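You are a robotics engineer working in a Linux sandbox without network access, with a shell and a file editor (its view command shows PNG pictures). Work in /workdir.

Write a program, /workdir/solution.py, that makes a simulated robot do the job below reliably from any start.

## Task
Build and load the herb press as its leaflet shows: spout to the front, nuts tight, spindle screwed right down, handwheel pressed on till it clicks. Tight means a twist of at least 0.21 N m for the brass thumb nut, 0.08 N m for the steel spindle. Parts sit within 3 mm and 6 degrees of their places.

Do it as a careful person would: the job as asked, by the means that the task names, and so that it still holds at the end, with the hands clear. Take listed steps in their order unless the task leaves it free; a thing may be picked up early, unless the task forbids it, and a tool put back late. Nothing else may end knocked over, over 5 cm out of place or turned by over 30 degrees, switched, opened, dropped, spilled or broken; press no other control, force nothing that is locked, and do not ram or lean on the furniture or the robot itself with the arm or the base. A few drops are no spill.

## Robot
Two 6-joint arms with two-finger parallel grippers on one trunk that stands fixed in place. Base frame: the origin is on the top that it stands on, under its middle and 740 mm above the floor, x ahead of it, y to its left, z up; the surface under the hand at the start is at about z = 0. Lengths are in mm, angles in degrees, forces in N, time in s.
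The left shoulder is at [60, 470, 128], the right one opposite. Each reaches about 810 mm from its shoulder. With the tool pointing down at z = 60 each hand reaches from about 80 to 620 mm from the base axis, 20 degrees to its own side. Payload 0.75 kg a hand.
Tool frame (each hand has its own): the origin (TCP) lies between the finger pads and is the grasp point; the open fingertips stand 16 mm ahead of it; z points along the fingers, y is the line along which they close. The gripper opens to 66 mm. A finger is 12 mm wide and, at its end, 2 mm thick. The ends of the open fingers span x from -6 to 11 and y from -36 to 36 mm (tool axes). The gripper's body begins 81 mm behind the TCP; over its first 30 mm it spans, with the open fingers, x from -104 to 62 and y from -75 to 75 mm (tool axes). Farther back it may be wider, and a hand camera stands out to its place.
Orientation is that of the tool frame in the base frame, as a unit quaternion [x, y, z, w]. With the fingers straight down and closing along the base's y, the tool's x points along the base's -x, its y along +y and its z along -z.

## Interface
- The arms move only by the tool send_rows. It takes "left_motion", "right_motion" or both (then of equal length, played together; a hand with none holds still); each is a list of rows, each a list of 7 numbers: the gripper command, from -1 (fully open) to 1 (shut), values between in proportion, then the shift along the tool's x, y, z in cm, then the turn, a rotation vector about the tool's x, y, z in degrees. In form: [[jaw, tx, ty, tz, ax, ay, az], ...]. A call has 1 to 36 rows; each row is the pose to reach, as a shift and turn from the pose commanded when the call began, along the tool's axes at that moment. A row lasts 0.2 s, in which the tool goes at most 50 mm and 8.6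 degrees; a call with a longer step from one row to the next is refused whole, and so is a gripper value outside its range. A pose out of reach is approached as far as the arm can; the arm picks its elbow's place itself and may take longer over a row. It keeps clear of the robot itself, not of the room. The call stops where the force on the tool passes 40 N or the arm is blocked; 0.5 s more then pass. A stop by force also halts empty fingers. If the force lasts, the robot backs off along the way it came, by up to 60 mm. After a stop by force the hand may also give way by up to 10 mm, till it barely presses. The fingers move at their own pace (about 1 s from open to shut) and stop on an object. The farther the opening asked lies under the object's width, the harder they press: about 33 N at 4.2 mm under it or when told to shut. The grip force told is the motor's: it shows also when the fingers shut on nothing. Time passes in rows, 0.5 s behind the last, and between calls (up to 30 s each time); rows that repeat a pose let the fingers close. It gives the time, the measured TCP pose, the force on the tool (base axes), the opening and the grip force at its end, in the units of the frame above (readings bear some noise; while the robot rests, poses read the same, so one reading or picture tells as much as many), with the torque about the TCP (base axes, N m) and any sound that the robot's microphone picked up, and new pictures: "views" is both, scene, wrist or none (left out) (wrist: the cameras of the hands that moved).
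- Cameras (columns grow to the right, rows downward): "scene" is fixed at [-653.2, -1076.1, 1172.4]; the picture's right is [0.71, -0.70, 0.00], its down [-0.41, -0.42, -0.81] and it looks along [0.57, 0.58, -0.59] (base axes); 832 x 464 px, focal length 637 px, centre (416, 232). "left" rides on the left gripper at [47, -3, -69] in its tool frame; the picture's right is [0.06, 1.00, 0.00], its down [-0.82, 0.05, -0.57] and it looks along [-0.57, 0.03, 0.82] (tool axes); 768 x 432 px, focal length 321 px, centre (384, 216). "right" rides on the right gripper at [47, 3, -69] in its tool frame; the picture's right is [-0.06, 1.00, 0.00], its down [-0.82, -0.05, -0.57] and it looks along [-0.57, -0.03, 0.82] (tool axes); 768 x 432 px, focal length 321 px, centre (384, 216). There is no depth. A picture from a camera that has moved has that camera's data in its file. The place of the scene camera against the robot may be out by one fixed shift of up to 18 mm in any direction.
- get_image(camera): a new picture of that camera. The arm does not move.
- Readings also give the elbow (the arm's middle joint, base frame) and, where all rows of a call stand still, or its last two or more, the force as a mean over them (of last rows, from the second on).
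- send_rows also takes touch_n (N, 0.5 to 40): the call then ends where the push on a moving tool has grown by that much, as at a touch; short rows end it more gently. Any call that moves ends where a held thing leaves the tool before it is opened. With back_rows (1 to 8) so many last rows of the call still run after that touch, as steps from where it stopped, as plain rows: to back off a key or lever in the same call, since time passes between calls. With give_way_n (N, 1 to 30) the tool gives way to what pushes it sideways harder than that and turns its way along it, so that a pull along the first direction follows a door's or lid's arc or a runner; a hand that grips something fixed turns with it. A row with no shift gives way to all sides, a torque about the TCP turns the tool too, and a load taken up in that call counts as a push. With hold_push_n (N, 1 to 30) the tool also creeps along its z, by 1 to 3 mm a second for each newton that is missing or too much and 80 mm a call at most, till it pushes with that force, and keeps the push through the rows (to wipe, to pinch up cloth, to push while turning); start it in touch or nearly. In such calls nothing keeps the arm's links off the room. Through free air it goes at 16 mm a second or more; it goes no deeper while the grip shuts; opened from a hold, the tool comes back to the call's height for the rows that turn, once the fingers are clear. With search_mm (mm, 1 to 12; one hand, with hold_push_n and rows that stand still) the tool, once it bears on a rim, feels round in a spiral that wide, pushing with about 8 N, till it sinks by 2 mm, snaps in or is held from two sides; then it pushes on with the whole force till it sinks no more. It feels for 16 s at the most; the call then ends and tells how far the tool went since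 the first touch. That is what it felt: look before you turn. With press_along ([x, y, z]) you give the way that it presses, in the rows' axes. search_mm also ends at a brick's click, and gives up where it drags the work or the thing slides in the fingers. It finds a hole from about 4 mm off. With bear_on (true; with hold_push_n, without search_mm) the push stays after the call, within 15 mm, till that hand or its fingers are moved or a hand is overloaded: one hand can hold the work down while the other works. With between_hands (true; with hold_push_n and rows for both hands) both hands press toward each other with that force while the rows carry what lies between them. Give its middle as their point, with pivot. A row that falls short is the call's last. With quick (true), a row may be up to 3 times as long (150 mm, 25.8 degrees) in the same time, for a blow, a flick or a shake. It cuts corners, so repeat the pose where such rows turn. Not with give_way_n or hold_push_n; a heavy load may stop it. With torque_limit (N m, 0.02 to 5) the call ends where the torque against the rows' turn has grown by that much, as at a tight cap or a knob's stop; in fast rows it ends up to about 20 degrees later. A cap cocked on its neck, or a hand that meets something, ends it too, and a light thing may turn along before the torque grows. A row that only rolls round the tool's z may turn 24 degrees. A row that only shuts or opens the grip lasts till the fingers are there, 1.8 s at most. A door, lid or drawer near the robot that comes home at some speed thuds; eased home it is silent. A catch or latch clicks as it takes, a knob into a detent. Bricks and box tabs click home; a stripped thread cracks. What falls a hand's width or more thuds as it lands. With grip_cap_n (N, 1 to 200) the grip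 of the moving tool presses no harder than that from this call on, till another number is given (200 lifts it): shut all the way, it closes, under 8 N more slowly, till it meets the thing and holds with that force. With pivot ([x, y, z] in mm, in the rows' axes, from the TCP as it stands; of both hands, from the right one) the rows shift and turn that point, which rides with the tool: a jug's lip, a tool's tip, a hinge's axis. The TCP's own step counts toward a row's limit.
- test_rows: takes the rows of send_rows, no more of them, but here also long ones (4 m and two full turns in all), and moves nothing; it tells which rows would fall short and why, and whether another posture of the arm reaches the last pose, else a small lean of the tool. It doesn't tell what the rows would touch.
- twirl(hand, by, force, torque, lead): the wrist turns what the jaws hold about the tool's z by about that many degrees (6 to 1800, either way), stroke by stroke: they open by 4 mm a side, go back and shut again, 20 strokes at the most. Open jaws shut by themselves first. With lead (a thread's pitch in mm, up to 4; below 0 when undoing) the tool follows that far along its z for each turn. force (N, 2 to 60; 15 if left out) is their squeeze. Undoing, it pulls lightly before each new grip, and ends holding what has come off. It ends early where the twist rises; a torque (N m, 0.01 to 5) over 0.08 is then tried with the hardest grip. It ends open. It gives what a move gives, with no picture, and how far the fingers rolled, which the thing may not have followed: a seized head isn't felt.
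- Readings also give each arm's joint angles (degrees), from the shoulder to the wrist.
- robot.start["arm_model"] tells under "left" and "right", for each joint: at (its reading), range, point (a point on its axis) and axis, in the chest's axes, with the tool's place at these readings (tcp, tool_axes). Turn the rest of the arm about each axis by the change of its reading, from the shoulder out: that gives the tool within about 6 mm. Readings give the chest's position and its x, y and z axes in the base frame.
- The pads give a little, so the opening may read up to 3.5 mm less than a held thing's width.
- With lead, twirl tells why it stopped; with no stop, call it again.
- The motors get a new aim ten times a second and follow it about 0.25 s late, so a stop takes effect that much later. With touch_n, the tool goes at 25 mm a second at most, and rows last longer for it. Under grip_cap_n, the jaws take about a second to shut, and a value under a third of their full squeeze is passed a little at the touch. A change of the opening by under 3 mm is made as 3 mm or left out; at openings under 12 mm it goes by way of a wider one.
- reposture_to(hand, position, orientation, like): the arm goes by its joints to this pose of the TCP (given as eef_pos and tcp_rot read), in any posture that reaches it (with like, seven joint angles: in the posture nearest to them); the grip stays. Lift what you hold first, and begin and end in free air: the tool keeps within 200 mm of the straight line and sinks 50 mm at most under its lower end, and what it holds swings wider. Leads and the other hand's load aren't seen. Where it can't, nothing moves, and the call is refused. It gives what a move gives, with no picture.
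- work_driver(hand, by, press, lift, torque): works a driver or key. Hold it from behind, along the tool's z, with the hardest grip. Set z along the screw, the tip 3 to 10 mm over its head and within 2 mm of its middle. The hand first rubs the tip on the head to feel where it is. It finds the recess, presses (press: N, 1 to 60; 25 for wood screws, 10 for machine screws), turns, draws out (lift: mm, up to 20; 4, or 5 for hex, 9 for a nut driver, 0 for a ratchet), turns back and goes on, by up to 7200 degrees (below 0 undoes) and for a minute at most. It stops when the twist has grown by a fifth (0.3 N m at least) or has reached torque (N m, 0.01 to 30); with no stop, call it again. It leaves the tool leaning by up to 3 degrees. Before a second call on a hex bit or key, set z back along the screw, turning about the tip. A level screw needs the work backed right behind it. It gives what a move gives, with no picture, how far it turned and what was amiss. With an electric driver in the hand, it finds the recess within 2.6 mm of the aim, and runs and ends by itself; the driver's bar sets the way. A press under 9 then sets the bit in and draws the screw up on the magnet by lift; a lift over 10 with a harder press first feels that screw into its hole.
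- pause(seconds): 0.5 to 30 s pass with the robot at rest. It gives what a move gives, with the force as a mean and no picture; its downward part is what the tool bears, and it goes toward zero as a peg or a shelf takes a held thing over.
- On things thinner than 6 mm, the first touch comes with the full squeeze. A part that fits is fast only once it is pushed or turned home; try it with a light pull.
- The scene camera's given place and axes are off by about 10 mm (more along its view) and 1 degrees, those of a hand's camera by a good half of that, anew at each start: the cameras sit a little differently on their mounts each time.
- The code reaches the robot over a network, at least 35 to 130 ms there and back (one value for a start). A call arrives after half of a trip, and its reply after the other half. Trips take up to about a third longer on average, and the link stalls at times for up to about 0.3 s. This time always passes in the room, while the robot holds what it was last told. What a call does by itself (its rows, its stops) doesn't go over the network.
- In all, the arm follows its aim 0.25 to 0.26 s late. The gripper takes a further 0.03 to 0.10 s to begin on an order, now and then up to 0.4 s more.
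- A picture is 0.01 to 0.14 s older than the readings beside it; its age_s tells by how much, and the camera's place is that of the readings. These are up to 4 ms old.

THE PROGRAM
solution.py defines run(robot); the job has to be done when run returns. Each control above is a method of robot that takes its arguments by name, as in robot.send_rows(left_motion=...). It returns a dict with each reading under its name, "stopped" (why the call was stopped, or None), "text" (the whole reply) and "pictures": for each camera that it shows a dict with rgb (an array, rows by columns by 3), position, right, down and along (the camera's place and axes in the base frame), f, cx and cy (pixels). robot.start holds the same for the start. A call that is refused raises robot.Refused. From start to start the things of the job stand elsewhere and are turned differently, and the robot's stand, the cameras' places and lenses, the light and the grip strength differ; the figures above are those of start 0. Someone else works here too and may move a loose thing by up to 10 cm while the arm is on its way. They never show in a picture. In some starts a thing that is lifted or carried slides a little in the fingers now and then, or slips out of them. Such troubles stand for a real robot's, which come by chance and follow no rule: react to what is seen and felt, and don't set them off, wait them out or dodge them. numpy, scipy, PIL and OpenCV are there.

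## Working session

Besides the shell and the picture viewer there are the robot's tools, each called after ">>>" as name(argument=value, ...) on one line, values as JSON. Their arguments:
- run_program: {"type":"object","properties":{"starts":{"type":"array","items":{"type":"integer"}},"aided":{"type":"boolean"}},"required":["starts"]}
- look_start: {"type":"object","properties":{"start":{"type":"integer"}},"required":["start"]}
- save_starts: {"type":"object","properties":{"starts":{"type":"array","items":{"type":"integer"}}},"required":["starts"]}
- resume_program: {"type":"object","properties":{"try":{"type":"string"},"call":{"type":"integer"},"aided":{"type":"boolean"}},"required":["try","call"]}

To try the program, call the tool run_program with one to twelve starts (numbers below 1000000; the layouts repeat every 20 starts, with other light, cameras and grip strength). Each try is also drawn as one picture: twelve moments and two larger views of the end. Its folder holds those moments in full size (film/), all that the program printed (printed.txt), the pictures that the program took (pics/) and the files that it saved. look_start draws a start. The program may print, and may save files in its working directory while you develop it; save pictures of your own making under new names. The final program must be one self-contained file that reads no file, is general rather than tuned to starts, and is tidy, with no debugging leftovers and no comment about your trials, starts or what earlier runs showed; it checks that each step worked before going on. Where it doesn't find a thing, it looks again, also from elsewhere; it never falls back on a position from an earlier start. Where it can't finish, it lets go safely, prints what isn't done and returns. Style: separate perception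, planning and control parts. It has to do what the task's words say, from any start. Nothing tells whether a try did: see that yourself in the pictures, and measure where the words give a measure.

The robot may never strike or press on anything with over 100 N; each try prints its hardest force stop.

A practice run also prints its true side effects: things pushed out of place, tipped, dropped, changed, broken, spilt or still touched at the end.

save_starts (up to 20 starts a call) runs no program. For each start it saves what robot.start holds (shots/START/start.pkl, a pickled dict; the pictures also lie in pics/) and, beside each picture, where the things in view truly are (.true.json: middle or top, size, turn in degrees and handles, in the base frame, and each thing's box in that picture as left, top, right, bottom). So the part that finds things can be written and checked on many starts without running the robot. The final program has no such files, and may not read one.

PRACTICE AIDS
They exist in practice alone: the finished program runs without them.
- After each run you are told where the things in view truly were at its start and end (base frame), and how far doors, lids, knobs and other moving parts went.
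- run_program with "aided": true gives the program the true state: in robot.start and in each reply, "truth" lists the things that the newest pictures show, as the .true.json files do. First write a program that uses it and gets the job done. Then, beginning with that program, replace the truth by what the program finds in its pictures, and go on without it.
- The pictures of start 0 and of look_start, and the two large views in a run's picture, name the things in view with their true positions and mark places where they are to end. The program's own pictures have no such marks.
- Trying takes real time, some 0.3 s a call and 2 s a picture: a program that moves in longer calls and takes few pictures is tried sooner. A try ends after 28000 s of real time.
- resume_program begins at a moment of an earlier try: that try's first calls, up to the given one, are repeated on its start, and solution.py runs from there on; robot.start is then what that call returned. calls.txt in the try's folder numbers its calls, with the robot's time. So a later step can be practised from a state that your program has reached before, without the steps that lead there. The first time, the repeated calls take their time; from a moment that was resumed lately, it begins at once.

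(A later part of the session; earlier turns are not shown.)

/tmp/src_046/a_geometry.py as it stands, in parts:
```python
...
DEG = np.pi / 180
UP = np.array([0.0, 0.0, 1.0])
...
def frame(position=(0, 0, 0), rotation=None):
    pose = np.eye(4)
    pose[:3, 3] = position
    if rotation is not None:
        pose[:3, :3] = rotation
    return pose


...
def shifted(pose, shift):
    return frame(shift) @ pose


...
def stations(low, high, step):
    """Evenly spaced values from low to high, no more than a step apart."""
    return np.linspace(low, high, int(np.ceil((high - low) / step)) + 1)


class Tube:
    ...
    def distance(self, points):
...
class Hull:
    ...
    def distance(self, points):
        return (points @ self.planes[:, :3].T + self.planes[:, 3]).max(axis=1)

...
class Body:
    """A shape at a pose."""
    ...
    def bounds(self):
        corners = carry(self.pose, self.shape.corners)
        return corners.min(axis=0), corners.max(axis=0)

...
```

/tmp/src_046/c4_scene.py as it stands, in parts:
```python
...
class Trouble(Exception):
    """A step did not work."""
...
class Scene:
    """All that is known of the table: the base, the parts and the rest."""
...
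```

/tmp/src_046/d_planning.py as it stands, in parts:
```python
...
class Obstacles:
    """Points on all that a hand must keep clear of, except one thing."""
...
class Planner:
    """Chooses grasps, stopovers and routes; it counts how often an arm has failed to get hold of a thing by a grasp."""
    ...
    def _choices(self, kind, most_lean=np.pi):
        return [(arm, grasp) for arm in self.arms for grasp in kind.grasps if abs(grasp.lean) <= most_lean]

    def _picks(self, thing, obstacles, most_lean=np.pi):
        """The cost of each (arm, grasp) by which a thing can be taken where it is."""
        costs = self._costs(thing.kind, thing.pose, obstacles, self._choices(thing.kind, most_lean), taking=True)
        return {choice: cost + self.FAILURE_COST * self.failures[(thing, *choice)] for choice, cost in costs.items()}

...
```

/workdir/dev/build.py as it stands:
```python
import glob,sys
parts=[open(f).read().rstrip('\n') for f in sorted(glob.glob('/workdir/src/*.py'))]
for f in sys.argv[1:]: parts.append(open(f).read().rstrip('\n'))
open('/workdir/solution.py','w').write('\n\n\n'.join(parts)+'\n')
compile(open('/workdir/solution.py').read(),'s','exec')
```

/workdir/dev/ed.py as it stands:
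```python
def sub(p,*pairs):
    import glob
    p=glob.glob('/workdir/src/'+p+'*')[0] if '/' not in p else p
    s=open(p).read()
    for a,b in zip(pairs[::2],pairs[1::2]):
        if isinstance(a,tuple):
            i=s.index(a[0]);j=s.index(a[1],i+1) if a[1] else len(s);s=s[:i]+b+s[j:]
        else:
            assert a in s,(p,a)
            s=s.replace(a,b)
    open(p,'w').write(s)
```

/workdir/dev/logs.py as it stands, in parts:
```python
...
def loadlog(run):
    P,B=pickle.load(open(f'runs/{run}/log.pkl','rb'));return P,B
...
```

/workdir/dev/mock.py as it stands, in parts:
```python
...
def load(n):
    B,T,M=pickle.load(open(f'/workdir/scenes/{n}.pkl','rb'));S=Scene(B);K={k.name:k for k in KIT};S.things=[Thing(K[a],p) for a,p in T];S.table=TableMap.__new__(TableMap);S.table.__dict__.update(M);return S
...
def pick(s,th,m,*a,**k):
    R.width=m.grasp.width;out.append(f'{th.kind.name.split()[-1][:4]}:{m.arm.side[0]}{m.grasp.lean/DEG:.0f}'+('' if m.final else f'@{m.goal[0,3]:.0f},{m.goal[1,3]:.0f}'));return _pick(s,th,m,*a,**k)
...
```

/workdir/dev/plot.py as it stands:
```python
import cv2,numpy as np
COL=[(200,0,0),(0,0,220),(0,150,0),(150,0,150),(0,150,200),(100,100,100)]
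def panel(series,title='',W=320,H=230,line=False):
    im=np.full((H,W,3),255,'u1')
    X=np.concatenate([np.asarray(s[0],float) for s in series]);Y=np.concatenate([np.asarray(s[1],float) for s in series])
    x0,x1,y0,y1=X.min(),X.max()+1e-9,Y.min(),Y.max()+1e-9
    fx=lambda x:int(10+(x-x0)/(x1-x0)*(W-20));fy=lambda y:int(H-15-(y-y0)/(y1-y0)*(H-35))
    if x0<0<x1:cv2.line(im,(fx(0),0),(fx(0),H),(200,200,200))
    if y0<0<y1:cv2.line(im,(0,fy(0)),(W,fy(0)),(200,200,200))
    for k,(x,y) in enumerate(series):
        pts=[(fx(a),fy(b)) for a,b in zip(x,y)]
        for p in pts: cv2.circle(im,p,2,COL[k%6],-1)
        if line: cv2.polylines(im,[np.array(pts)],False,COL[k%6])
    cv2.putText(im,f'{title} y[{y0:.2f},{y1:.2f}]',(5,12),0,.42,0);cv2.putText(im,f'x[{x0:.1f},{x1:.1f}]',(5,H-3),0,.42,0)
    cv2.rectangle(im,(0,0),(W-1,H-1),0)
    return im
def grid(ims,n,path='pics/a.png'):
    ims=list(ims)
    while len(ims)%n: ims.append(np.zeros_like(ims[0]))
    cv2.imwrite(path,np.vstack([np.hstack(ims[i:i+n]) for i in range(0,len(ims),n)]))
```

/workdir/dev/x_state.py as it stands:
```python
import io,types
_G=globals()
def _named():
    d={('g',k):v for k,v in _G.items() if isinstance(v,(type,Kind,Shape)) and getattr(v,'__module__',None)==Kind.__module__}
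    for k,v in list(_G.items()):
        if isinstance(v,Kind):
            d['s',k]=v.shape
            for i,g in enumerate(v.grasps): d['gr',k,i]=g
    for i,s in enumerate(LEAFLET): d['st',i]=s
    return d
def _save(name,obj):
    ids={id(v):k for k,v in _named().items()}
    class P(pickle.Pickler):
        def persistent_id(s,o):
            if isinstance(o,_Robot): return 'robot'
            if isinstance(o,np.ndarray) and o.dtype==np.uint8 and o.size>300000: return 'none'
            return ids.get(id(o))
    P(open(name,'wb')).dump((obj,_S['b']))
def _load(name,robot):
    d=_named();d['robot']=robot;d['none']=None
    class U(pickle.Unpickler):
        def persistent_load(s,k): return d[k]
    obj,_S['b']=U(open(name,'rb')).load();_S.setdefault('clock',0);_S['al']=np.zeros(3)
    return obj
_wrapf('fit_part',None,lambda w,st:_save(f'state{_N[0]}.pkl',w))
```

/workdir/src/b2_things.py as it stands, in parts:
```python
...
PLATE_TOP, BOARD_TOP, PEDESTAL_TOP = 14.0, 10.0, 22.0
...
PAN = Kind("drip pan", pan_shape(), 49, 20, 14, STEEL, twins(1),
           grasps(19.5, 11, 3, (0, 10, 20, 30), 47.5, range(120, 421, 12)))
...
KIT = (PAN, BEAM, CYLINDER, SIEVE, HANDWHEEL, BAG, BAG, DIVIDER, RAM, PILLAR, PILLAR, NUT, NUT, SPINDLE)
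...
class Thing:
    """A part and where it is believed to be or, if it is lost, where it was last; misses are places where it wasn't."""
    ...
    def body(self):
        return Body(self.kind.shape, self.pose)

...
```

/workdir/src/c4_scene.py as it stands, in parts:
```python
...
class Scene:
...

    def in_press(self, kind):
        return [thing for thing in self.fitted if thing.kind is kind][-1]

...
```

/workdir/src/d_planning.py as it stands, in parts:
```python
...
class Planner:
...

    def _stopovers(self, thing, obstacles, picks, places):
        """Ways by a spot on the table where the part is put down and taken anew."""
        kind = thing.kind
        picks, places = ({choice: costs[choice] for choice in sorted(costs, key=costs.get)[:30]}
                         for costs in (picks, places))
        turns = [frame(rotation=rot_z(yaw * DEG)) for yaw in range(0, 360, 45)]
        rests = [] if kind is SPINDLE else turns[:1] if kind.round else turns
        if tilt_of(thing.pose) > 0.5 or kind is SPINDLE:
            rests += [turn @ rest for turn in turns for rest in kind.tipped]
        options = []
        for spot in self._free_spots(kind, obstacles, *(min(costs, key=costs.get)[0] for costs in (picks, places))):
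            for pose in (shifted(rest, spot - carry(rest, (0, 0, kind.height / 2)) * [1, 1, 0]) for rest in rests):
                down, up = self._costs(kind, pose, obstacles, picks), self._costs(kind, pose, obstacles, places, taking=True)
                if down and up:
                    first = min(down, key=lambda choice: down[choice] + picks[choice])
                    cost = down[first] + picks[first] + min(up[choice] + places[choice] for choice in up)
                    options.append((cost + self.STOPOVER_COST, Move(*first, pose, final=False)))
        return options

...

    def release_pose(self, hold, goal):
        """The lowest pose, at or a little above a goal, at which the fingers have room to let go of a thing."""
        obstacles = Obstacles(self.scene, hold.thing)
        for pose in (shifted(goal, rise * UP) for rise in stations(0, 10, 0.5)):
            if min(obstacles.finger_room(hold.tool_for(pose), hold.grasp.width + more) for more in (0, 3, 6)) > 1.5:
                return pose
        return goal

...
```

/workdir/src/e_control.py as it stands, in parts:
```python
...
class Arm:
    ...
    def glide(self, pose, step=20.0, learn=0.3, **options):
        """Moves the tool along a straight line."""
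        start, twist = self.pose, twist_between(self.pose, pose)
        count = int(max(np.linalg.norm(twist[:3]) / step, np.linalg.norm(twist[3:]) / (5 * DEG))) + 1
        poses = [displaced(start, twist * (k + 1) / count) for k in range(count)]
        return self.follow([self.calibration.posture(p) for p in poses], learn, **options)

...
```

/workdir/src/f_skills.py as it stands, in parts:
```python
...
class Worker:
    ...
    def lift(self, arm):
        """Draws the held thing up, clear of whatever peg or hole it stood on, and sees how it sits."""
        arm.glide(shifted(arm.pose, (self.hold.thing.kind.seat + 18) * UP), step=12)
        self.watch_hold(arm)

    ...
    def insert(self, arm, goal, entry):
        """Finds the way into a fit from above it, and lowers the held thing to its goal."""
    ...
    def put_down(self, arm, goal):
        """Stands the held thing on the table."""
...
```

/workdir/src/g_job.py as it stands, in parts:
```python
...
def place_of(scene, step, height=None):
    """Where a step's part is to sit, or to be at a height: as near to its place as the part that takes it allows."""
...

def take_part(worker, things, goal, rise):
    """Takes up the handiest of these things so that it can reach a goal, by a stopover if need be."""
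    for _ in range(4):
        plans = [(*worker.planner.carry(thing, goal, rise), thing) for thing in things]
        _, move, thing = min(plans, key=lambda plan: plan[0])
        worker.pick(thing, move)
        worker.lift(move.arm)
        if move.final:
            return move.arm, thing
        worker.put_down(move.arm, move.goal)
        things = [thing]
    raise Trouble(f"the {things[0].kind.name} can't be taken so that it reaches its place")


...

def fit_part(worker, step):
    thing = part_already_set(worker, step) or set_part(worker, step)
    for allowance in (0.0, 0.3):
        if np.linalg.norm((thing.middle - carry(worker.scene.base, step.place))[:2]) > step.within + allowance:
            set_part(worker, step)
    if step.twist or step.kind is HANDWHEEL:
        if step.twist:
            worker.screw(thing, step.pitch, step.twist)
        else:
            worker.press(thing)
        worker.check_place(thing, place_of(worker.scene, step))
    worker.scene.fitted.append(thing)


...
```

```bash
cd /workdir; ls shots | tr '\n' ' '; ls shots/16 shots/16/pics; cat > /tmp/sp.py <<'E'
import sys,pickle,json,glob;sys.path.insert(0,'dev')
from core import *
for n in range(20):
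    T={}
    for f in glob.glob(f'shots/{n}/pics/*.true.json'):
        J=json.load(open(f));J=J if isinstance(J,list) else J.get('things',J)
        for t in J: T[t['name'],tuple(t.get('centre') or t.get('middle') or t.get('top'))]=t
    b=[k for k in T if 'base' in k[0] or 'press' in k[0]]
    print(n,b,[(a,c) for a,c in T if 225<c[0]<300 and -80<c[1]<180])
E
timeout 100 python3 /tmp/sp.py 2>&1 | cut -c1-330
```

```text
0 1 10 11 12 13 14 15 16 17 18 19 2 3 4 5 6 7 8 9 shots/16:
pics
start.pkl

shots/16/pics:
000_left.json
000_left.png
000_left.true.json
000_right.json
000_right.png
000_right.true.json
000_scene.json
000_scene.png
000_scene.true.json
0 [] [('perforated cylinder', (261.0, -24.0, 30.0))]
1 [] []
2 [] []
3 [] []
4 [] [('red handwheel', (229.0, 175.0, 9.0))]
5 [] []
6 [('press leaflet', (640.0, 111.0, 133.0))] [('steel ram', (241.0, -75.0, 15.0))]
7 [] []
8 [] [('herb bag', (227.0, 58.0, 10.0))]
9 [] []
10 [] []
11 [] []
12 [] [('perforated cylinder', (232.0, 85.0, 30.0))]
13 [] [('herb bag', (246.0, -76.0, 10.0)), ('blue crossbeam', (298.0, -6.0, 9.0))]
14 [] []
15 [] []
16 [] [('herb bag', (268.0, 51.0, 10.0))]
17 [] [('perforated cylinder', (291.0, 6.0, 30.0))]
18 [('press leaflet', (615.0, 98.0, 133.0))] []
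19 [] [('white divider', (281.0, 164.0, 25.0)), ('blue crossbeam', (241.0, -76.0, 9.0))]
```

```bash
cd /workdir; cat > /tmp/v.py <<'E'
import sys;sys.path.insert(0,'dev')
from logs import *
P,B=loadlog(sys.argv[1])
ims=[cv2.resize(cv2.imdecode(P[int(i)]['jpg'],1),None,fx=.8,fy=.8) for i in sys.argv[2:]]
for i in sys.argv[2:]: print(i,P[int(i)]['q']/DEG,P[int(i)]['tool'][:3,3],P[int(i)]['tool'][:3,2],P[int(i)]['tool'][:3,0])
grid(ims,2)
E
timeout 100 python3 /tmp/v.py 048_start16 68 73 78 44; cat dev/plot.py
```

```text
68 [31.94 50.86 47.4  -1.89 46.21  3.5 ] [ 640.66 -115.47   63.41] [ 0.49  0.29 -0.82] [-0.71 -0.41 -0.57]
73 [32.06 51.02 47.31 -2.08 46.5   3.81] [ 639.59 -114.98   61.65] [ 0.49  0.28 -0.82] [-0.71 -0.41 -0.57]
78 [ 28.65  50.91  48.12  12.04  47.32 158.91] [ 638.57 -120.59   59.22] [ 0.4   0.4  -0.82] [0.58 0.58 0.57]
44 [-63.36  28.55  85.87  -0.38  64.35 -53.69] [270.25  48.11  40.64] [ 0.   -0.01 -1.  ] [-0.96  0.26 -0.  ]
import cv2,numpy as np
COL=[(200,0,0),(0,0,220),(0,150,0),(150,0,150),(0,150,200),(100,100,100)]
def panel(series,title='',W=320,H=230,line=False):
    im=np.full((H,W,3),255,'u1')
    X=np.concatenate([np.asarray(s[0],float) for s in series]);Y=np.concatenate([np.asarray(s[1],float) for s in series])
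    x0,x1,y0,y1=X.min(),X.max()+1e-9,Y.min(),Y.max()+1e-9
    fx=lambda x:int(10+(x-x0)/(x1-x0)*(W-20));fy=lambda y:int(H-15-(y-y0)/(y1-y0)*(H-35))
    if x0<0<x1:cv2.line(im,(fx(0),0),(fx(0),H),(200,200,200))
    if y0<0<y1:cv2.line(im,(0,fy(0)),(W,fy(0)),(200,200,200))
    for k,(x,y) in enumerate(series):
        pts=[(fx(a),fy(b)) for a,b in zip(x,y)]
        for p in pts: cv2.circle(im,p,2,COL[k%6],-1)
        if line: cv2.polylines(im,[np.array(pts)],False,COL[k%6])
    cv2.putText(im,f'{title} y[{y0:.2f},{y1:.2f}]',(5,12),0,.42,0);cv2.putText(im,f'x[{x0:.1f},{x1:.1f}]',(5,H-3),0,.42,0)
    cv2.rectangle(im,(0,0),(W-1,H-1),0)
    return im
def grid(ims,n,path='pics/a.png'):
    ims=list(ims)
    while len(ims)%n: ims.append(np.zeros_like(ims[0]))
    cv2.imwrite(path,np.vstack([np.hstack(ims[i:i+n]) for i in range(0,len(ims),n)]))
```

View /workdir/pics/a.png

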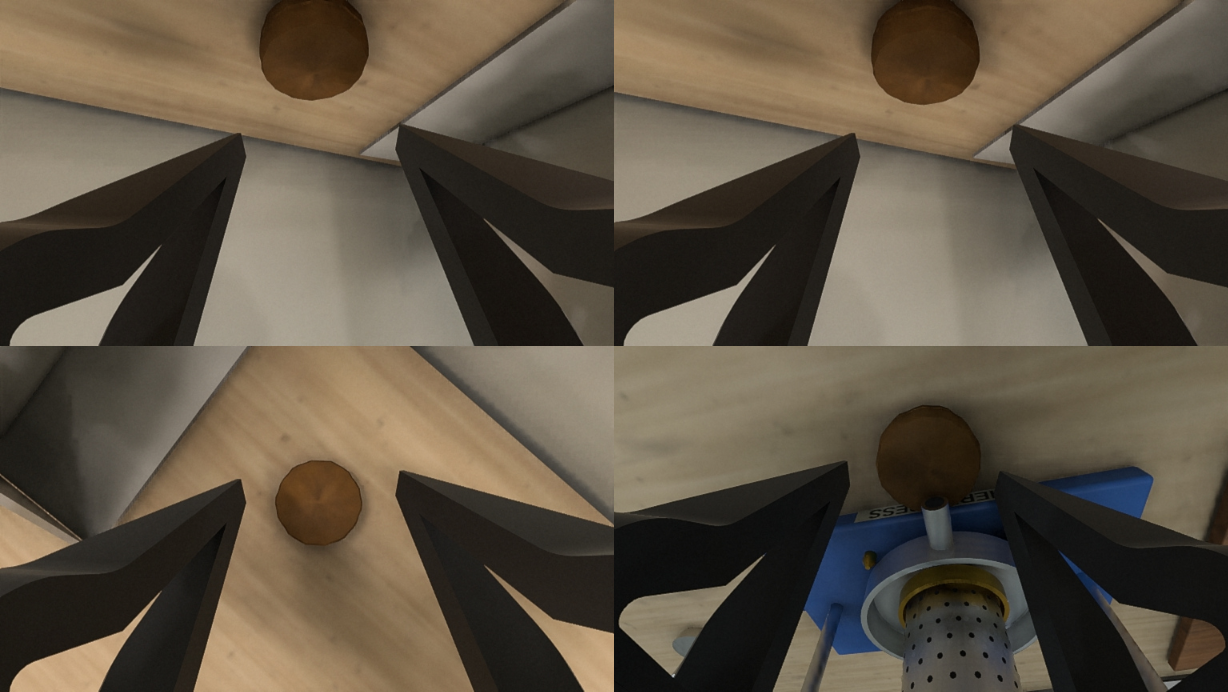

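```bash
cd /workdir; cat src/c3_finding.py
```

```text
# ======================================================================================
# Perception: finding the press, the parts and the bare table
# ======================================================================================

TABLE_LOW, TABLE_HIGH = np.array([0.0, -600.0]), np.array([760.0, 600.0])


def level_grid(low, high, step, z):
    xs, ys = (np.arange(a, b, step) for a, b in zip(low, high))
    return np.stack(np.broadcast_arrays(xs[:, None], ys[None, :], float(z)), axis=-1)


def likeness(tones, ranges):
    """How well colours match these ranges, from 0 to 1."""
    low, high = np.transpose(ranges)
    excess = np.maximum(np.maximum(low - tones, tones - high), 0) / [0.045, 0.055, 0.12]
    return np.exp(-0.5 * (excess ** 2).sum(axis=-1))


def edge_field(image):
    """The edges of an image as complex numbers: strength from 0 to 1, at twice their angle."""
    slope = cv2.Sobel(image, -1, 1, 0) + 1j * cv2.Sobel(image, -1, 0, 1)
    doubled = (slope ** 2).reshape(*image.shape[:2], -1).sum(axis=2)
    return doubled / (np.abs(doubled) + 0.35)


def level_maps(shots, points, ranges):
    """Lays the shots onto a level grid; gives their mean likeness to a colour, and their mean edges."""
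    colour, edges, count = (np.zeros(points.shape[:2], kind) for kind in (float, complex, float))
    for shot in shots:
        seen = shot.sees(points)
        if seen.any():
            window = ndimage.find_objects(seen.astype(int))[0]
            tones = shot.tones(points[window])
            weight = ndimage.binary_erosion(seen[window]) * 1e5 / ((points[window] - shot.eye) ** 2).sum(axis=2)
            colour[window] += weight * likeness(tones, ranges)
            edges[window] += weight * edge_field(tones * [2, 2, 1])
            count[window] += weight
    return colour / np.maximum(count, 0.3), edges / np.maximum(count, 0.3)


def correlate(image, kernel):
    return cv2.filter2D(image.astype(np.float32), -1, kernel.astype(np.float32), borderType=cv2.BORDER_CONSTANT)


def learn_wood(camera, shots):
    """Takes the commonest colour on the table's plane as that of its wood."""
    camera.wood = np.zeros(3)
    points = level_grid((100, -400), (500, 400), 10, 0).reshape(-1, 3)
    tones = np.vstack([shot.tones(points[shot.sees(points)]) for shot in shots])
    for _ in range(3):
        camera.wood = np.median(tones, axis=0)
        tones = tones[np.linalg.norm((tones - camera.wood) * [1, 1, 0.3], axis=1) < 0.2]


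def blue_plate(shots):
    """The rough pose of the base, from where the shots show most blue; None if there is too little."""
    points = level_grid(TABLE_LOW, TABLE_HIGH, 4, PLATE_TOP)
    blue = level_maps(shots, points, DEEP_BLUE)[0]
    plate, found = np.pad(np.ones((29, 47)), ((14, 14), (5, 5))) / (29 * 47), []
    for yaw in range(-40, 41, 5):
        share = correlate(blue, ndimage.rotate(plate, yaw, reshape=False, order=1))
        cell = np.unravel_index(share.argmax(), share.shape)
        found.append((share[cell] - 0.002 * abs(yaw), frame(points[cell] * [1, 1, 0], rot_z(yaw * DEG))))
    share, pose = max(found, key=lambda item: item[0])
    return pose if share > 0.45 else None


def base_bodies(pose):
    return [Body(shape, pose) for shape in BASE_SHAPES]


def sight_base(shot, base, blockers=()):
    """Teaches a hand where it is from the base in its picture; tells whether the base was seen."""
    calibration, tcp = shot.camera.calibration, shot.tool[:3, 3]
    width = 9 if len(calibration.sightings) < 3 else 4
    fit = fit_bodies(shot, base_bodies(base), tcp, 2 * shot.doubt(tcp), blockers, width, tries=4)
    if fit.score < (0.42 if fit.count >= 70 else 0.55) or fit.count < 35:
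        return False
    calibration.add(shot.q, inverse(fit.motion) @ shot.tool, fit.information)
    shot.update()
    return True


def calibrate(camera, shots, rough, base):
    """Calibrates a hand from its shots of the base, which it has seen at about the rough pose."""
    shots = sorted(shots, key=lambda shot: -len(outline(shot, base_bodies(rough))))
    fits = [fit_bodies(shot, base_bodies(rough), rough[:3, 3], spread(9, 3), width=9, tries=4) for shot in shots[:3]]
    fit, first = max(zip(fits, shots), key=lambda pair: pair[0].score * pair[0].count ** 0.25)
    if fit.score < 0.38:
        return False
    camera.calibration.add(first.q, base @ inverse(fit.motion @ rough) @ first.tool, np.linalg.inv(spread(0.5, 0.2)))
    for shot in shots:
        shot.update()
        sight_base(shot, base)
    return len(camera.calibration.sightings) > 2


@functools.lru_cache(maxsize=None)
def stencils(kind, tilt, step):
    """For each way that a part may face: its yaw and the kernels that match its patch, surround and rim from above."""
    found, fine = [], 3
    for yaw in np.arange(0, 1 if kind.round and plumb(rot_y(tilt)) else 360, 7.5) * DEG:
        body = Body(kind.shape, frame(rotation=rot_z(yaw) @ rot_y(tilt)))
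        half = int(np.abs(body.cloud[:, :2]).max() / step) + 6
        reach = (half + (fine - 1) / (2 * fine)) * step
        cells = level_grid((-reach, -reach), (reach + 0.1, reach + 0.1), step / fine, 0)
        covered = body.crossed(1e5 * UP, cells.reshape(-1, 3) - 1e5 * UP, 2.0).reshape(cells.shape[:2])
        inside = cv2.resize(ndimage.binary_fill_holes(covered) * 1.0, (2 * half + 1,) * 2, interpolation=cv2.INTER_AREA)
        around = ndimage.binary_dilation(inside > 0, iterations=3) & (inside == 0)
        rim = edge_field(0.2 * inside)
        found.append((yaw, inside / inside.sum(), around / around.sum(), rim / np.abs(rim).sum()))
    return found


def proposals(shots, kind, rest, low, high, count, step=2.5):
    """Poses, resting as given, at which the shots show a patch of the kind's colour and outline."""
    tilt = round(tilt_of(rest), 3)
    points = level_grid(low, high, step, carry(rest, (0, 0, kind.face if tilt < 0.1 else kind.height / 2))[2])
    colour, edges = level_maps(shots, points, kind.tone_at(rest))
    best, yaws = np.zeros((2, *colour.shape))
    for yaw, patch, around, rim in stencils(kind, tilt, step):
        match = np.maximum(correlate(edges.real, rim.real) + correlate(edges.imag, rim.imag), 0)
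        score = match * (correlate(colour, patch) + 0.12) * (1 - 0.9 * correlate(colour, around)) ** 2
        best, yaws = np.maximum(score, best), np.where(score > best, yaw, yaws)
    peaks = np.argwhere((best == ndimage.maximum_filter(best, 9)) & (best > max(0.015, 0.3 * best.max())))
    peaks = sorted(map(tuple, peaks), key=lambda cell: -best[cell])[:count]
    return [frame(points[cell] * [1, 1, 0], rot_z(yaws[cell])) @ rest for cell in peaks]


def face_likeness(shot, thing, blockers=()):
    """How well the colour where the thing shows matches its kind; None if too little of it is in view."""
    cloud, upright = thing.kind.shape.cloud, tilt_of(thing.pose) < 0.3
    points = cloud[cloud[:, 2] > thing.kind.face - 10] if upright else cloud
    points = carry(thing.pose, points * [0.85, 0.85, 1])
    points = points[shot.sees(points, blockers)]
    return likeness(shot.tones(points), thing.kind.tone_at(thing.pose)).mean() if len(points) > 8 else None


def bare_around(shot, thing, blockers):
    """How much of what a shot shows around a thing is wood, as it is around a loose part."""
    outward = (carry(thing.pose, thing.kind.shape.corners) - thing.middle) * [1, 1, 0]
    points = thing.middle * [1, 1, 0] + outward + 14 * unit(outward)
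    tones = shot.tones(points[shot.sees(points, [*blockers, thing.body])])
    return np.max([likeness(tones, wood) for wood in (WOOD, SHADED_WOOD, DARK_WOOD)], axis=0).mean() if len(tones) else 1


def best_shots(shots, thing, blockers):
    """The few shots that show most of a thing, best first."""
    shown = [(len(outline(shot, [thing.body], blockers)) / np.linalg.norm(thing.middle - shot.eye) ** 0.5, k)
             for k, shot in enumerate(shots) if shot.within(shot.project(thing.middle)[0], -40)]
    return [shots[k] for size, k in sorted(shown, reverse=True)[:3] if size > 0.5 * max(shown)[0]]


def confirm(shots, thing, blockers):
    """Fits a proposed thing in the shots that show it best; gives a score and the thing."""
    kind, pose = thing.kind, thing.pose
    plain = kind.round and plumb(pose)
    scores, twists = [], []
    for shot in best_shots(shots, thing, blockers):
        cov = spread((2.5, 2.5, 1.2), (0.3, 0.3, 0.1 if plain else 6)) + shot.doubt(thing.middle)
        fit = fit_bodies(shot, [thing.body], thing.middle, cov, blockers, 4, 2, size_doubt=0.01)
        colour = face_likeness(shot, Thing(kind, fit.motion @ pose), blockers)
        if fit.count > 20 and colour is not None:
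            doubts = 0.3 + 1.4 * colour, 0.5 + 0.7 * bare_around(shot, thing, blockers), fit.seen / 0.3
            scores.append(fit.balanced * np.minimum(doubts, 1).prod())
            twists.append(twist_between(pose, fit.motion @ pose))
    if not scores:
        return 0.0, thing
    twist = np.average(twists, axis=0, weights=np.power(scores, 4) + 1e-9) * [1, 1, 0, 0, 0, not plain]
    return np.mean(scores), Thing(kind, displaced(pose, twist))


def triangulate(shots, thing, blockers):
    """Fits a thing that may lie on or against something, at any height and tilt, to one shot after the other."""
    thing, cov = Thing(thing.kind, thing.pose), spread((5, 5, 8), 9)
    for _ in range(2):
        for shot in best_shots(shots, thing, blockers):
            doubt = shot.doubt(thing.middle)
            fit = fit_bodies(shot, [thing.body], thing.middle, cov + doubt, blockers, 6, size_doubt=0.01)
            noise = np.linalg.inv(0.1 * fit.information + np.linalg.inv(spread(100, 90))) + doubt
            cov = np.linalg.inv(np.linalg.inv(cov) + np.linalg.inv(noise))
            thing.pose = fit.motion @ thing.pose
    if thing.kind.round:
        thing.pose = thing.pose @ frame(rotation=rot_z(np.arctan2(thing.pose[2, 1], thing.pose[2, 0])))
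    return thing


def matches(shots, kind, rests, known, count, low, high):
    """Places where a part may rest that leave room for the known bodies, as (score, thing), best first."""
    found = [confirm(shots, Thing(kind, pose), known)
             for rest in rests for pose in proposals(shots, kind, rest, low, high, count)
             if not any(body.distance(carry(pose, [(0, 0, kind.face - 2)]))[0] < 4 for body in known)]
    return sorted(found, key=lambda match: -match[0])


def find_laid_out(shots, kind, count, known):
    """So many parts of a kind that rest as they are laid out for the job; doubtful ones count as lost."""
    rests, chosen = [frame(kind.level * UP), *kind.tipped * (kind is SPINDLE)], []
    for score, thing in matches(shots, kind, rests, known, count + 4, TABLE_LOW, TABLE_HIGH):
        if all(np.linalg.norm(thing.middle - other.middle) > 1.6 * kind.radius for other in chosen):
            chosen.append(Thing(kind, thing.pose, lost=score < 0.34))
    anywhere = frame((*(TABLE_LOW + TABLE_HIGH) / 2, 0))
    return (chosen + [Thing(kind, anywhere, lost=True) for _ in range(count)])[:count]


def guesses(shots, kind, known, centre, reach):
    """A few different ways in which a part may rest near a point; those that lie come both ways round."""
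    found = []
    for _, thing in matches(shots, kind, kind.rests, known, 5, centre[:2] - reach, centre[:2] + reach):
        if len(found) < 7 and not any(np.linalg.norm(thing.middle - other.middle) < 25
                                      and abs(thing.pose[2, 2] - other.pose[2, 2]) < 0.01 for other in found):
            found.append(thing)
            if not plumb(thing.pose) and len(kind.twins) <= 24:
                found.append(Thing(kind, motion(np.r_[0, 0, 0, np.pi * UP], thing.middle) @ thing.pose))
    return found


def find_stray(shots, lost, known, table, centre, reach):
    """The score and the likeliest pose, however it rests, of a lost thing within reach of a point.

    The place is that of the best match; of the poses at that place, the one that explains most edges wins.
    A match counts for less where the thing was missed before, and on a leaflet, which shows such things too.
    """
    kind, found = lost.kind, [(0.0, lost)]
    for thing in guesses(shots, kind, known, centre, reach):
        free = triangulate(shots, thing, known)
        shift = free.middle - thing.middle
        shift[2] = max(shift[2], -thing.body.bounds[0][2]) * (abs(shift[2]) > 4)
        for trust, option in ((1.0, Thing(kind, shifted(thing.pose, shift))), (0.92, free)):
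            score, option = confirm(shots, option, known)
            trust *= 0.8 ** sum(np.linalg.norm(option.middle - miss) < 12 for miss in lost.misses[:-1])
            trust *= 0.5 if table.leaflet_at(option.middle) else 1
            if option.body.bounds[0][2] > -4:
                found.append((trust * score, option))
    score, best = max(found, key=lambda match: match[0])
    shots = best_shots(shots, best, known)
    rivals = [((share - 0.2) * sum(len(outline(shot, [thing.body], known)) for shot in shots), thing.pose)
              for share, thing in found if share >= 0.8 * score and np.linalg.norm(thing.middle - best.middle) < 20]
    return score, max(rivals, key=lambda rival: rival[0])[1]


class TableMap:
    """Where the table is bare, and how high whatever else stands on it may be."""

    STEP, CLUTTER_HEIGHT, BLOCK_HEIGHT, LEAFLET_HEIGHT, LEAFLET_SLOPE = 6.0, 85.0, 42.0, 280.0, 1.45

    def __init__(self, shots, known):
        self.points = level_grid(TABLE_LOW, TABLE_HIGH, self.STEP, 0)
        bare, board, seen = np.zeros((3, *self.points.shape[:2]), bool)
        for shot in shots:
            visible = shot.sees(self.points, known)
            for cells, tone, z in ((bare, WOOD, 0), (board, DARK_WOOD, BOARD_TOP)):
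                alike = ndimage.uniform_filter(likeness(shot.tones(self.points + z * UP), tone), 2) > 0.5
                cells |= ndimage.binary_opening(alike & visible, np.ones((3, 3)))
            seen |= visible
        beside = cKDTree(np.vstack([body.cloud[:, :2] for body in known])).query(self.points[..., :2])[0]
        board = ndimage.binary_dilation(ndimage.binary_closing(board, iterations=3)) & ~bare
        labels, _ = ndimage.label(ndimage.binary_closing(bare | (beside < 16)))
        clear = labels == np.bincount(labels[labels > 0]).argmax()
        self.room = ndimage.distance_transform_edt(clear & ~board) * self.STEP
        clutter = ndimage.binary_opening(~clear & seen)
        self.height = np.maximum(self.CLUTTER_HEIGHT * ndimage.binary_opening(clutter & ~board),
                                 board * np.where(beside < 36, BOARD_TOP, self.BLOCK_HEIGHT))
        self.leaflets = self._find_leaflets(clutter, level_maps(shots, self.points, STEEL)[0])
        run = (np.cumsum(self.leaflets, axis=0)[self.leaflets] + 1) * self.STEP
        self.height[self.leaflets] = np.minimum(self.LEAFLET_SLOPE * run, self.LEAFLET_HEIGHT)
        self.cloud = self._outer_points()

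    def _find_leaflets(self, clutter, pale):
        """The large, pale patches of clutter: leaflets that lean away from the robot."""
        labels, count = ndimage.label(clutter)
        found = [label for label in range(1, count + 1)
                 if (labels == label).any(axis=1).sum() * self.STEP > 130 and pale[labels == label].mean() > 0.3]
        return ndimage.binary_dilation(np.isin(labels, found))

    def _outer_points(self):
        height = self.height[::2, ::2]
        lowest = ndimage.minimum_filter(height, 3)
        return np.array([(x, y, z) for (x, y, _), low, high in
                         zip(self.points[::2, ::2][height > 0], lowest[height > 0], height[height > 0])
                         for z in np.arange(high, low - 1e-3, -14)]).reshape(-1, 3)

    def _cell(self, point):
        cell = np.round((point[:2] - TABLE_LOW) / self.STEP).astype(int)
        return tuple(np.clip(cell, 0, np.array(self.room.shape) - 1))

    def room_at(self, point):
        """The distance from a point to the nearest place that isn't plain table."""
        return self.room[self._cell(point)]

    def leaflet_at(self, point):
        return self.leaflets[self._cell(point)] and self.height[self._cell(point)] > 35
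```

```bash
cd /workdir; cat > /tmp/e1.py <<'E'
import sys; sys.path.insert(0,'dev')
from ed import sub
sub('c3_','''    kind, found = lost.kind, [(0.0, lost)]
''','''    kind, found = lost.kind, [(0.0, lost)]
    siblings = [Thing(kind, body.pose).middle for body in known if body.shape is kind.shape]
''','''            if option.body.bounds[0][2] > -4:
''','''            if option.body.bounds[0][2] > -4 and all(np.linalg.norm(option.middle - other) > 14 for other in siblings):
''')
sub('c4_','''    def in_press(self''','''    def under(self, body):
        """The loose things that lie where a body is to be, or close below it."""
        points = np.vstack([body.cloud - drop * UP for drop in (0, 8, 16)])
        return [thing for thing in self.things
                if thing not in self.fitted and not thing.lost and thing.body.distance(points).min() < 5]

    def in_press(self''')
sub('d_','''    def _stopovers(self, thing''','''    def aside(self, thing):
        """A move that puts a thing down on a free spot."""
        obstacles = Obstacles(self.scene, thing)
        picks = self._picks(thing, obstacles)
        options = picks and self._stopovers(thing, obstacles, picks, dict.fromkeys(self._choices(thing.kind, 0.3), 0))
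        if not options:
            raise Trouble(f"the {thing.kind.name} can't be moved out of the way")
        return min(options, key=lambda option: option[0])[1]

    def _stopovers(self, thing''','''    def release_pose(self''','''    def way_out(self, thing):
        """The least shift that draws a thing on the table out from under the spout."""
        if self.scene.fitted and thing.body.bounds[0][2] < PLATE_TOP - 6:
            pan = self.scene.in_press(PAN).body.cloud
            column = np.vstack([pan - drop * UP for drop in (0, 8, 16, 24)])
            for shift in np.outer(stations(0, -45, -3), self.scene.base[:3, 0]):
                if thing.body.distance(column - shift).min() > 4:
                    return shift
        return np.zeros(3)

    def release_pose(self''')
sub('f_','''        """Draws the held thing up, clear of whatever peg or hole it stood on, and sees how it sits."""
''','''        """Draws the held thing out and up, clear of whatever peg or hole it stood on, and sees how it sits."""
        shift = self.planner.way_out(self.hold.thing)
        if shift.any():
            arm.glide(shifted(arm.pose, 1.2 * shift), step=4, learn=0)
''')
sub('g_','''def take_part(''','''def make_room(worker, step):
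    """Puts aside any other loose part that is in the way of a step's part."""
    for thing in worker.scene.under(Body(step.kind.shape, place_of(worker.scene, step))):
        if thing.kind is not step.kind:
            move = worker.planner.aside(thing)
            worker.pick(thing, move)
            worker.lift(move.arm)
            worker.put_down(move.arm, move.goal)


def take_part(''','''def fit_part(worker, step):
''','''def fit_part(worker, step):
    make_room(worker, step)
''')
E
python3 /tmp/e1.py; cp runs/048_start16/scene.pkl scenes/r048_start16.pkl; export OMP_NUM_THREADS=1; timeout 500 python3 dev/mock.py r048_start16 17
cat > /tmp/t.py <<'E'
import sys;sys.path.insert(0,'dev')
from core import *
K={k.name:k for k in KIT}
B,T,M=pickle.load(open('scenes/r048_start16.pkl','rb'));S=Scene(B);S.things=[Thing(K[a],p) for a,p in T]
pan=S.things[0];pan.pose=B@frame((0,0,14));S.fitted.append(pan);P=Planner(S,[])
for t in S.things[1:]:print(t.kind.name,P.way_out(t))
E
timeout 100 python3 /tmp/t.py
```

```text
The press is built and loaded.
r048_start16 bag:l0@185,295 pan:r10 siev:l0 cyli:l8 bag:l0 divi:l0 bag:r35 ram:r16 pill:l0 pill:l25 cros:l16 nut:l0 nut:l0 nut:l8 nut:r0 spin:l0 spin:l0 hand:l0 (119, 'siev:l0') calls 538 cpu 11
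The press is built and loaded.
17 pan:l-10 siev:l0 cyli:l0 bag:l8 divi:l0 bag:r8@275,-5 bag:l0 ram:l-8 pill:l0 pill:l0 cros:l-8 nut:l-3 nut:l0 nut:l0 nut:l0 spin:l0 spin:l0 hand:l0 (104, 'bag:l8') calls 536 cpu 11
crossbeam [0. 0. 0.]
cylinder [0. 0. 0.]
sieve [0. 0. 0.]
handwheel [0. 0. 0.]
herb bag [0. 0. 0.]
herb bag [-18.  -0.  -0.]
divider [0. 0. 0.]
ram [0. 0. 0.]
pillar [0. 0. 0.]
pillar [0. 0. 0.]
thumb nut [0. 0. 0.]
thumb nut [0. 0. 0.]
spindle [0. 0. 0.]
```

```bash
cd /workdir; python3 dev/build.py dev/x_log.py dev/x_state.py; nproc
```

```text
2
```

>>> run_program(starts=[16,17], aided=true)

```text
start 16: the program ran to its end; ended at 1179 s after 716 calls; force stops 0; side effects: none; picture: runs/049_start16/film.png
truly, at the start (base frame, mm): drip pan middle [222.0, -222.0, 10.0], turned -67.0 degrees; brass sieve middle [303.0, 313.0, 27.0], turned -81.0 degrees; perforated cylinder middle [456.0, 22.0, 30.0], turned 101.0 degrees; herb bag middle [268.0, 51.0, 10.0], turned -131.0 degrees; white divider middle [317.0, 234.0, 25.0], turned -81.0 degrees; herb bag middle [647.0, -114.0, 10.0], turned -155.0 degrees; steel ram middle [393.0, -154.0, 15.0], turned 75.0 degrees; black pillar middle [439.0, 336.0, 59.0], turned -81.0 degrees; black pillar middle [448.0, 279.0, 59.0], turned -81.0 degrees; blue crossbeam middle [180.0, 43.0, 9.0], turned -104.0 degrees; brass thumb nut middle [373.0, 332.0, 18.0], turned -81.0 degrees; brass thumb nut middle [382.0, 283.0, 18.0], turned -81.0 degrees; steel spindle middle [398.0, 231.0, 47.0], turned -81.0 degrees; red handwheel middle [167.0, 186.0, 9.0], turned 80.0 degrees; wooden parts board middle [372.0, 279.0, 20.0], turned -81.0 degrees; green sprayer middle [280.0, -405.0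, 46.0], turned -59.0 degrees
truly, at the end (base frame, mm): drip pan middle [339.0, 50.0, 24.0], turned -91.0 degrees; brass sieve middle [350.0, 50.0, 23.0], turned 10.0 degrees; perforated cylinder middle [350.0, 50.0, 53.0], turned 145.0 degrees; steel ram middle [350.0, 49.0, 83.0], turned 75.0 degrees; blue crossbeam middle [351.0, 50.0, 121.0], turned -90.0 degrees; brass thumb nut middle [350.0, 122.0, 137.0], turned -129.0 degrees; brass thumb nut middle [350.0, -22.0, 137.0], turned -129.0 degrees; red handwheel middle [351.0, 50.0, 173.0], turned 81.0 degrees; green sprayer middle [280.0, -455.0, 46.0], turned -28.0 degrees; green sprayer middle [230.0, -455.0, 46.0], turned 65.0 degrees; green sprayer middle [280.0, -405.0, 46.0], turned -59.0 degrees; green sprayer middle [280.0, -505.0, 46.0], turned 3.0 degrees; green sprayer middle [230.0, -405.0, 46.0], turned 34.0 degrees; green sprayer middle [230.0, -505.0, 46.0], turned 96.0 degrees; pink sprayer holder middle [255.0, -455.0, 24.0], turned -90.0 degrees; orange cap middle [245.0, 450.0, 20.0], turned -90.0 degrees
Trying again: the herb bag is not where it was.
The press is built and loaded.

start 17: the program ran to its end; ended at 1111 s after 710 calls; force stops 0; side effects: none; picture: runs/049_start17/film.png
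truly, at the start (base frame, mm): drip pan middle [339.0, -120.0, 10.0], turned 11.0 degrees; brass sieve middle [297.0, 423.0, 27.0], turned -80.0 degrees; perforated cylinder middle [291.0, 6.0, 30.0], turned 60.0 degrees; herb bag middle [444.0, 23.0, 10.0], turned -137.0 degrees; white divider middle [311.0, 344.0, 25.0], turned -80.0 degrees; herb bag middle [582.0, -168.0, 10.0], turned 28.0 degrees; steel ram middle [192.0, -6.0, 15.0], turned -131.0 degrees; black pillar middle [432.0, 448.0, 59.0], turned -80.0 degrees; black pillar middle [442.0, 392.0, 59.0], turned -80.0 degrees; blue crossbeam middle [145.0, 138.0, 9.0], turned -9.0 degrees; brass thumb nut middle [366.0, 443.0, 18.0], turned -80.0 degrees; brass thumb nut middle [375.0, 394.0, 18.0], turned -80.0 degrees; steel spindle middle [393.0, 342.0, 47.0], turned -80.0 degrees; red handwheel middle [170.0, 305.0, 9.0], turned 167.0 degrees; green sprayer middle [280.0, -405.0, 46.0], turned 3.0 degrees; green sprayer middle [230.0, -405.0, 46.0], turned 96.0 degrees
truly, at the end (base frame, mm): drip pan middle [340.0, 150.0, 24.0], turned -90.0 degrees; brass sieve middle [350.0, 150.0, 23.0], turned 160.0 degrees; perforated cylinder middle [350.0, 151.0, 53.0], turned 90.0 degrees; steel ram middle [349.0, 151.0, 83.0], turned 124.0 degrees; black pillar middle [350.0, 79.0, 63.0], turned -140.0 degrees; black pillar middle [350.0, 223.0, 63.0], turned -110.0 degrees; blue crossbeam middle [349.0, 151.0, 121.0], turned -90.0 degrees; brass thumb nut middle [350.0, 222.0, 137.0], turned -143.0 degrees; brass thumb nut middle [350.0, 78.0, 137.0], turned -112.0 degrees; steel spindle middle [349.0, 151.0, 137.0], turned -109.0 degrees; red handwheel middle [349.0, 151.0, 173.0], turned -178.0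 degrees; green sprayer middle [280.0, -405.0, 46.0], turned 3.0 degrees; green sprayer middle [230.0, -405.0, 46.0], turned 96.0 degrees; green sprayer middle [280.0, -355.0, 46.0], turned -28.0 degrees; green sprayer middle [230.0, -355.0, 46.0], turned 65.0 degrees; green sprayer middle [280.0, -305.0, 46.0], turned -59.0 degrees
Trying again: the drip pan is not where it was.
The press is built and loaded.
```

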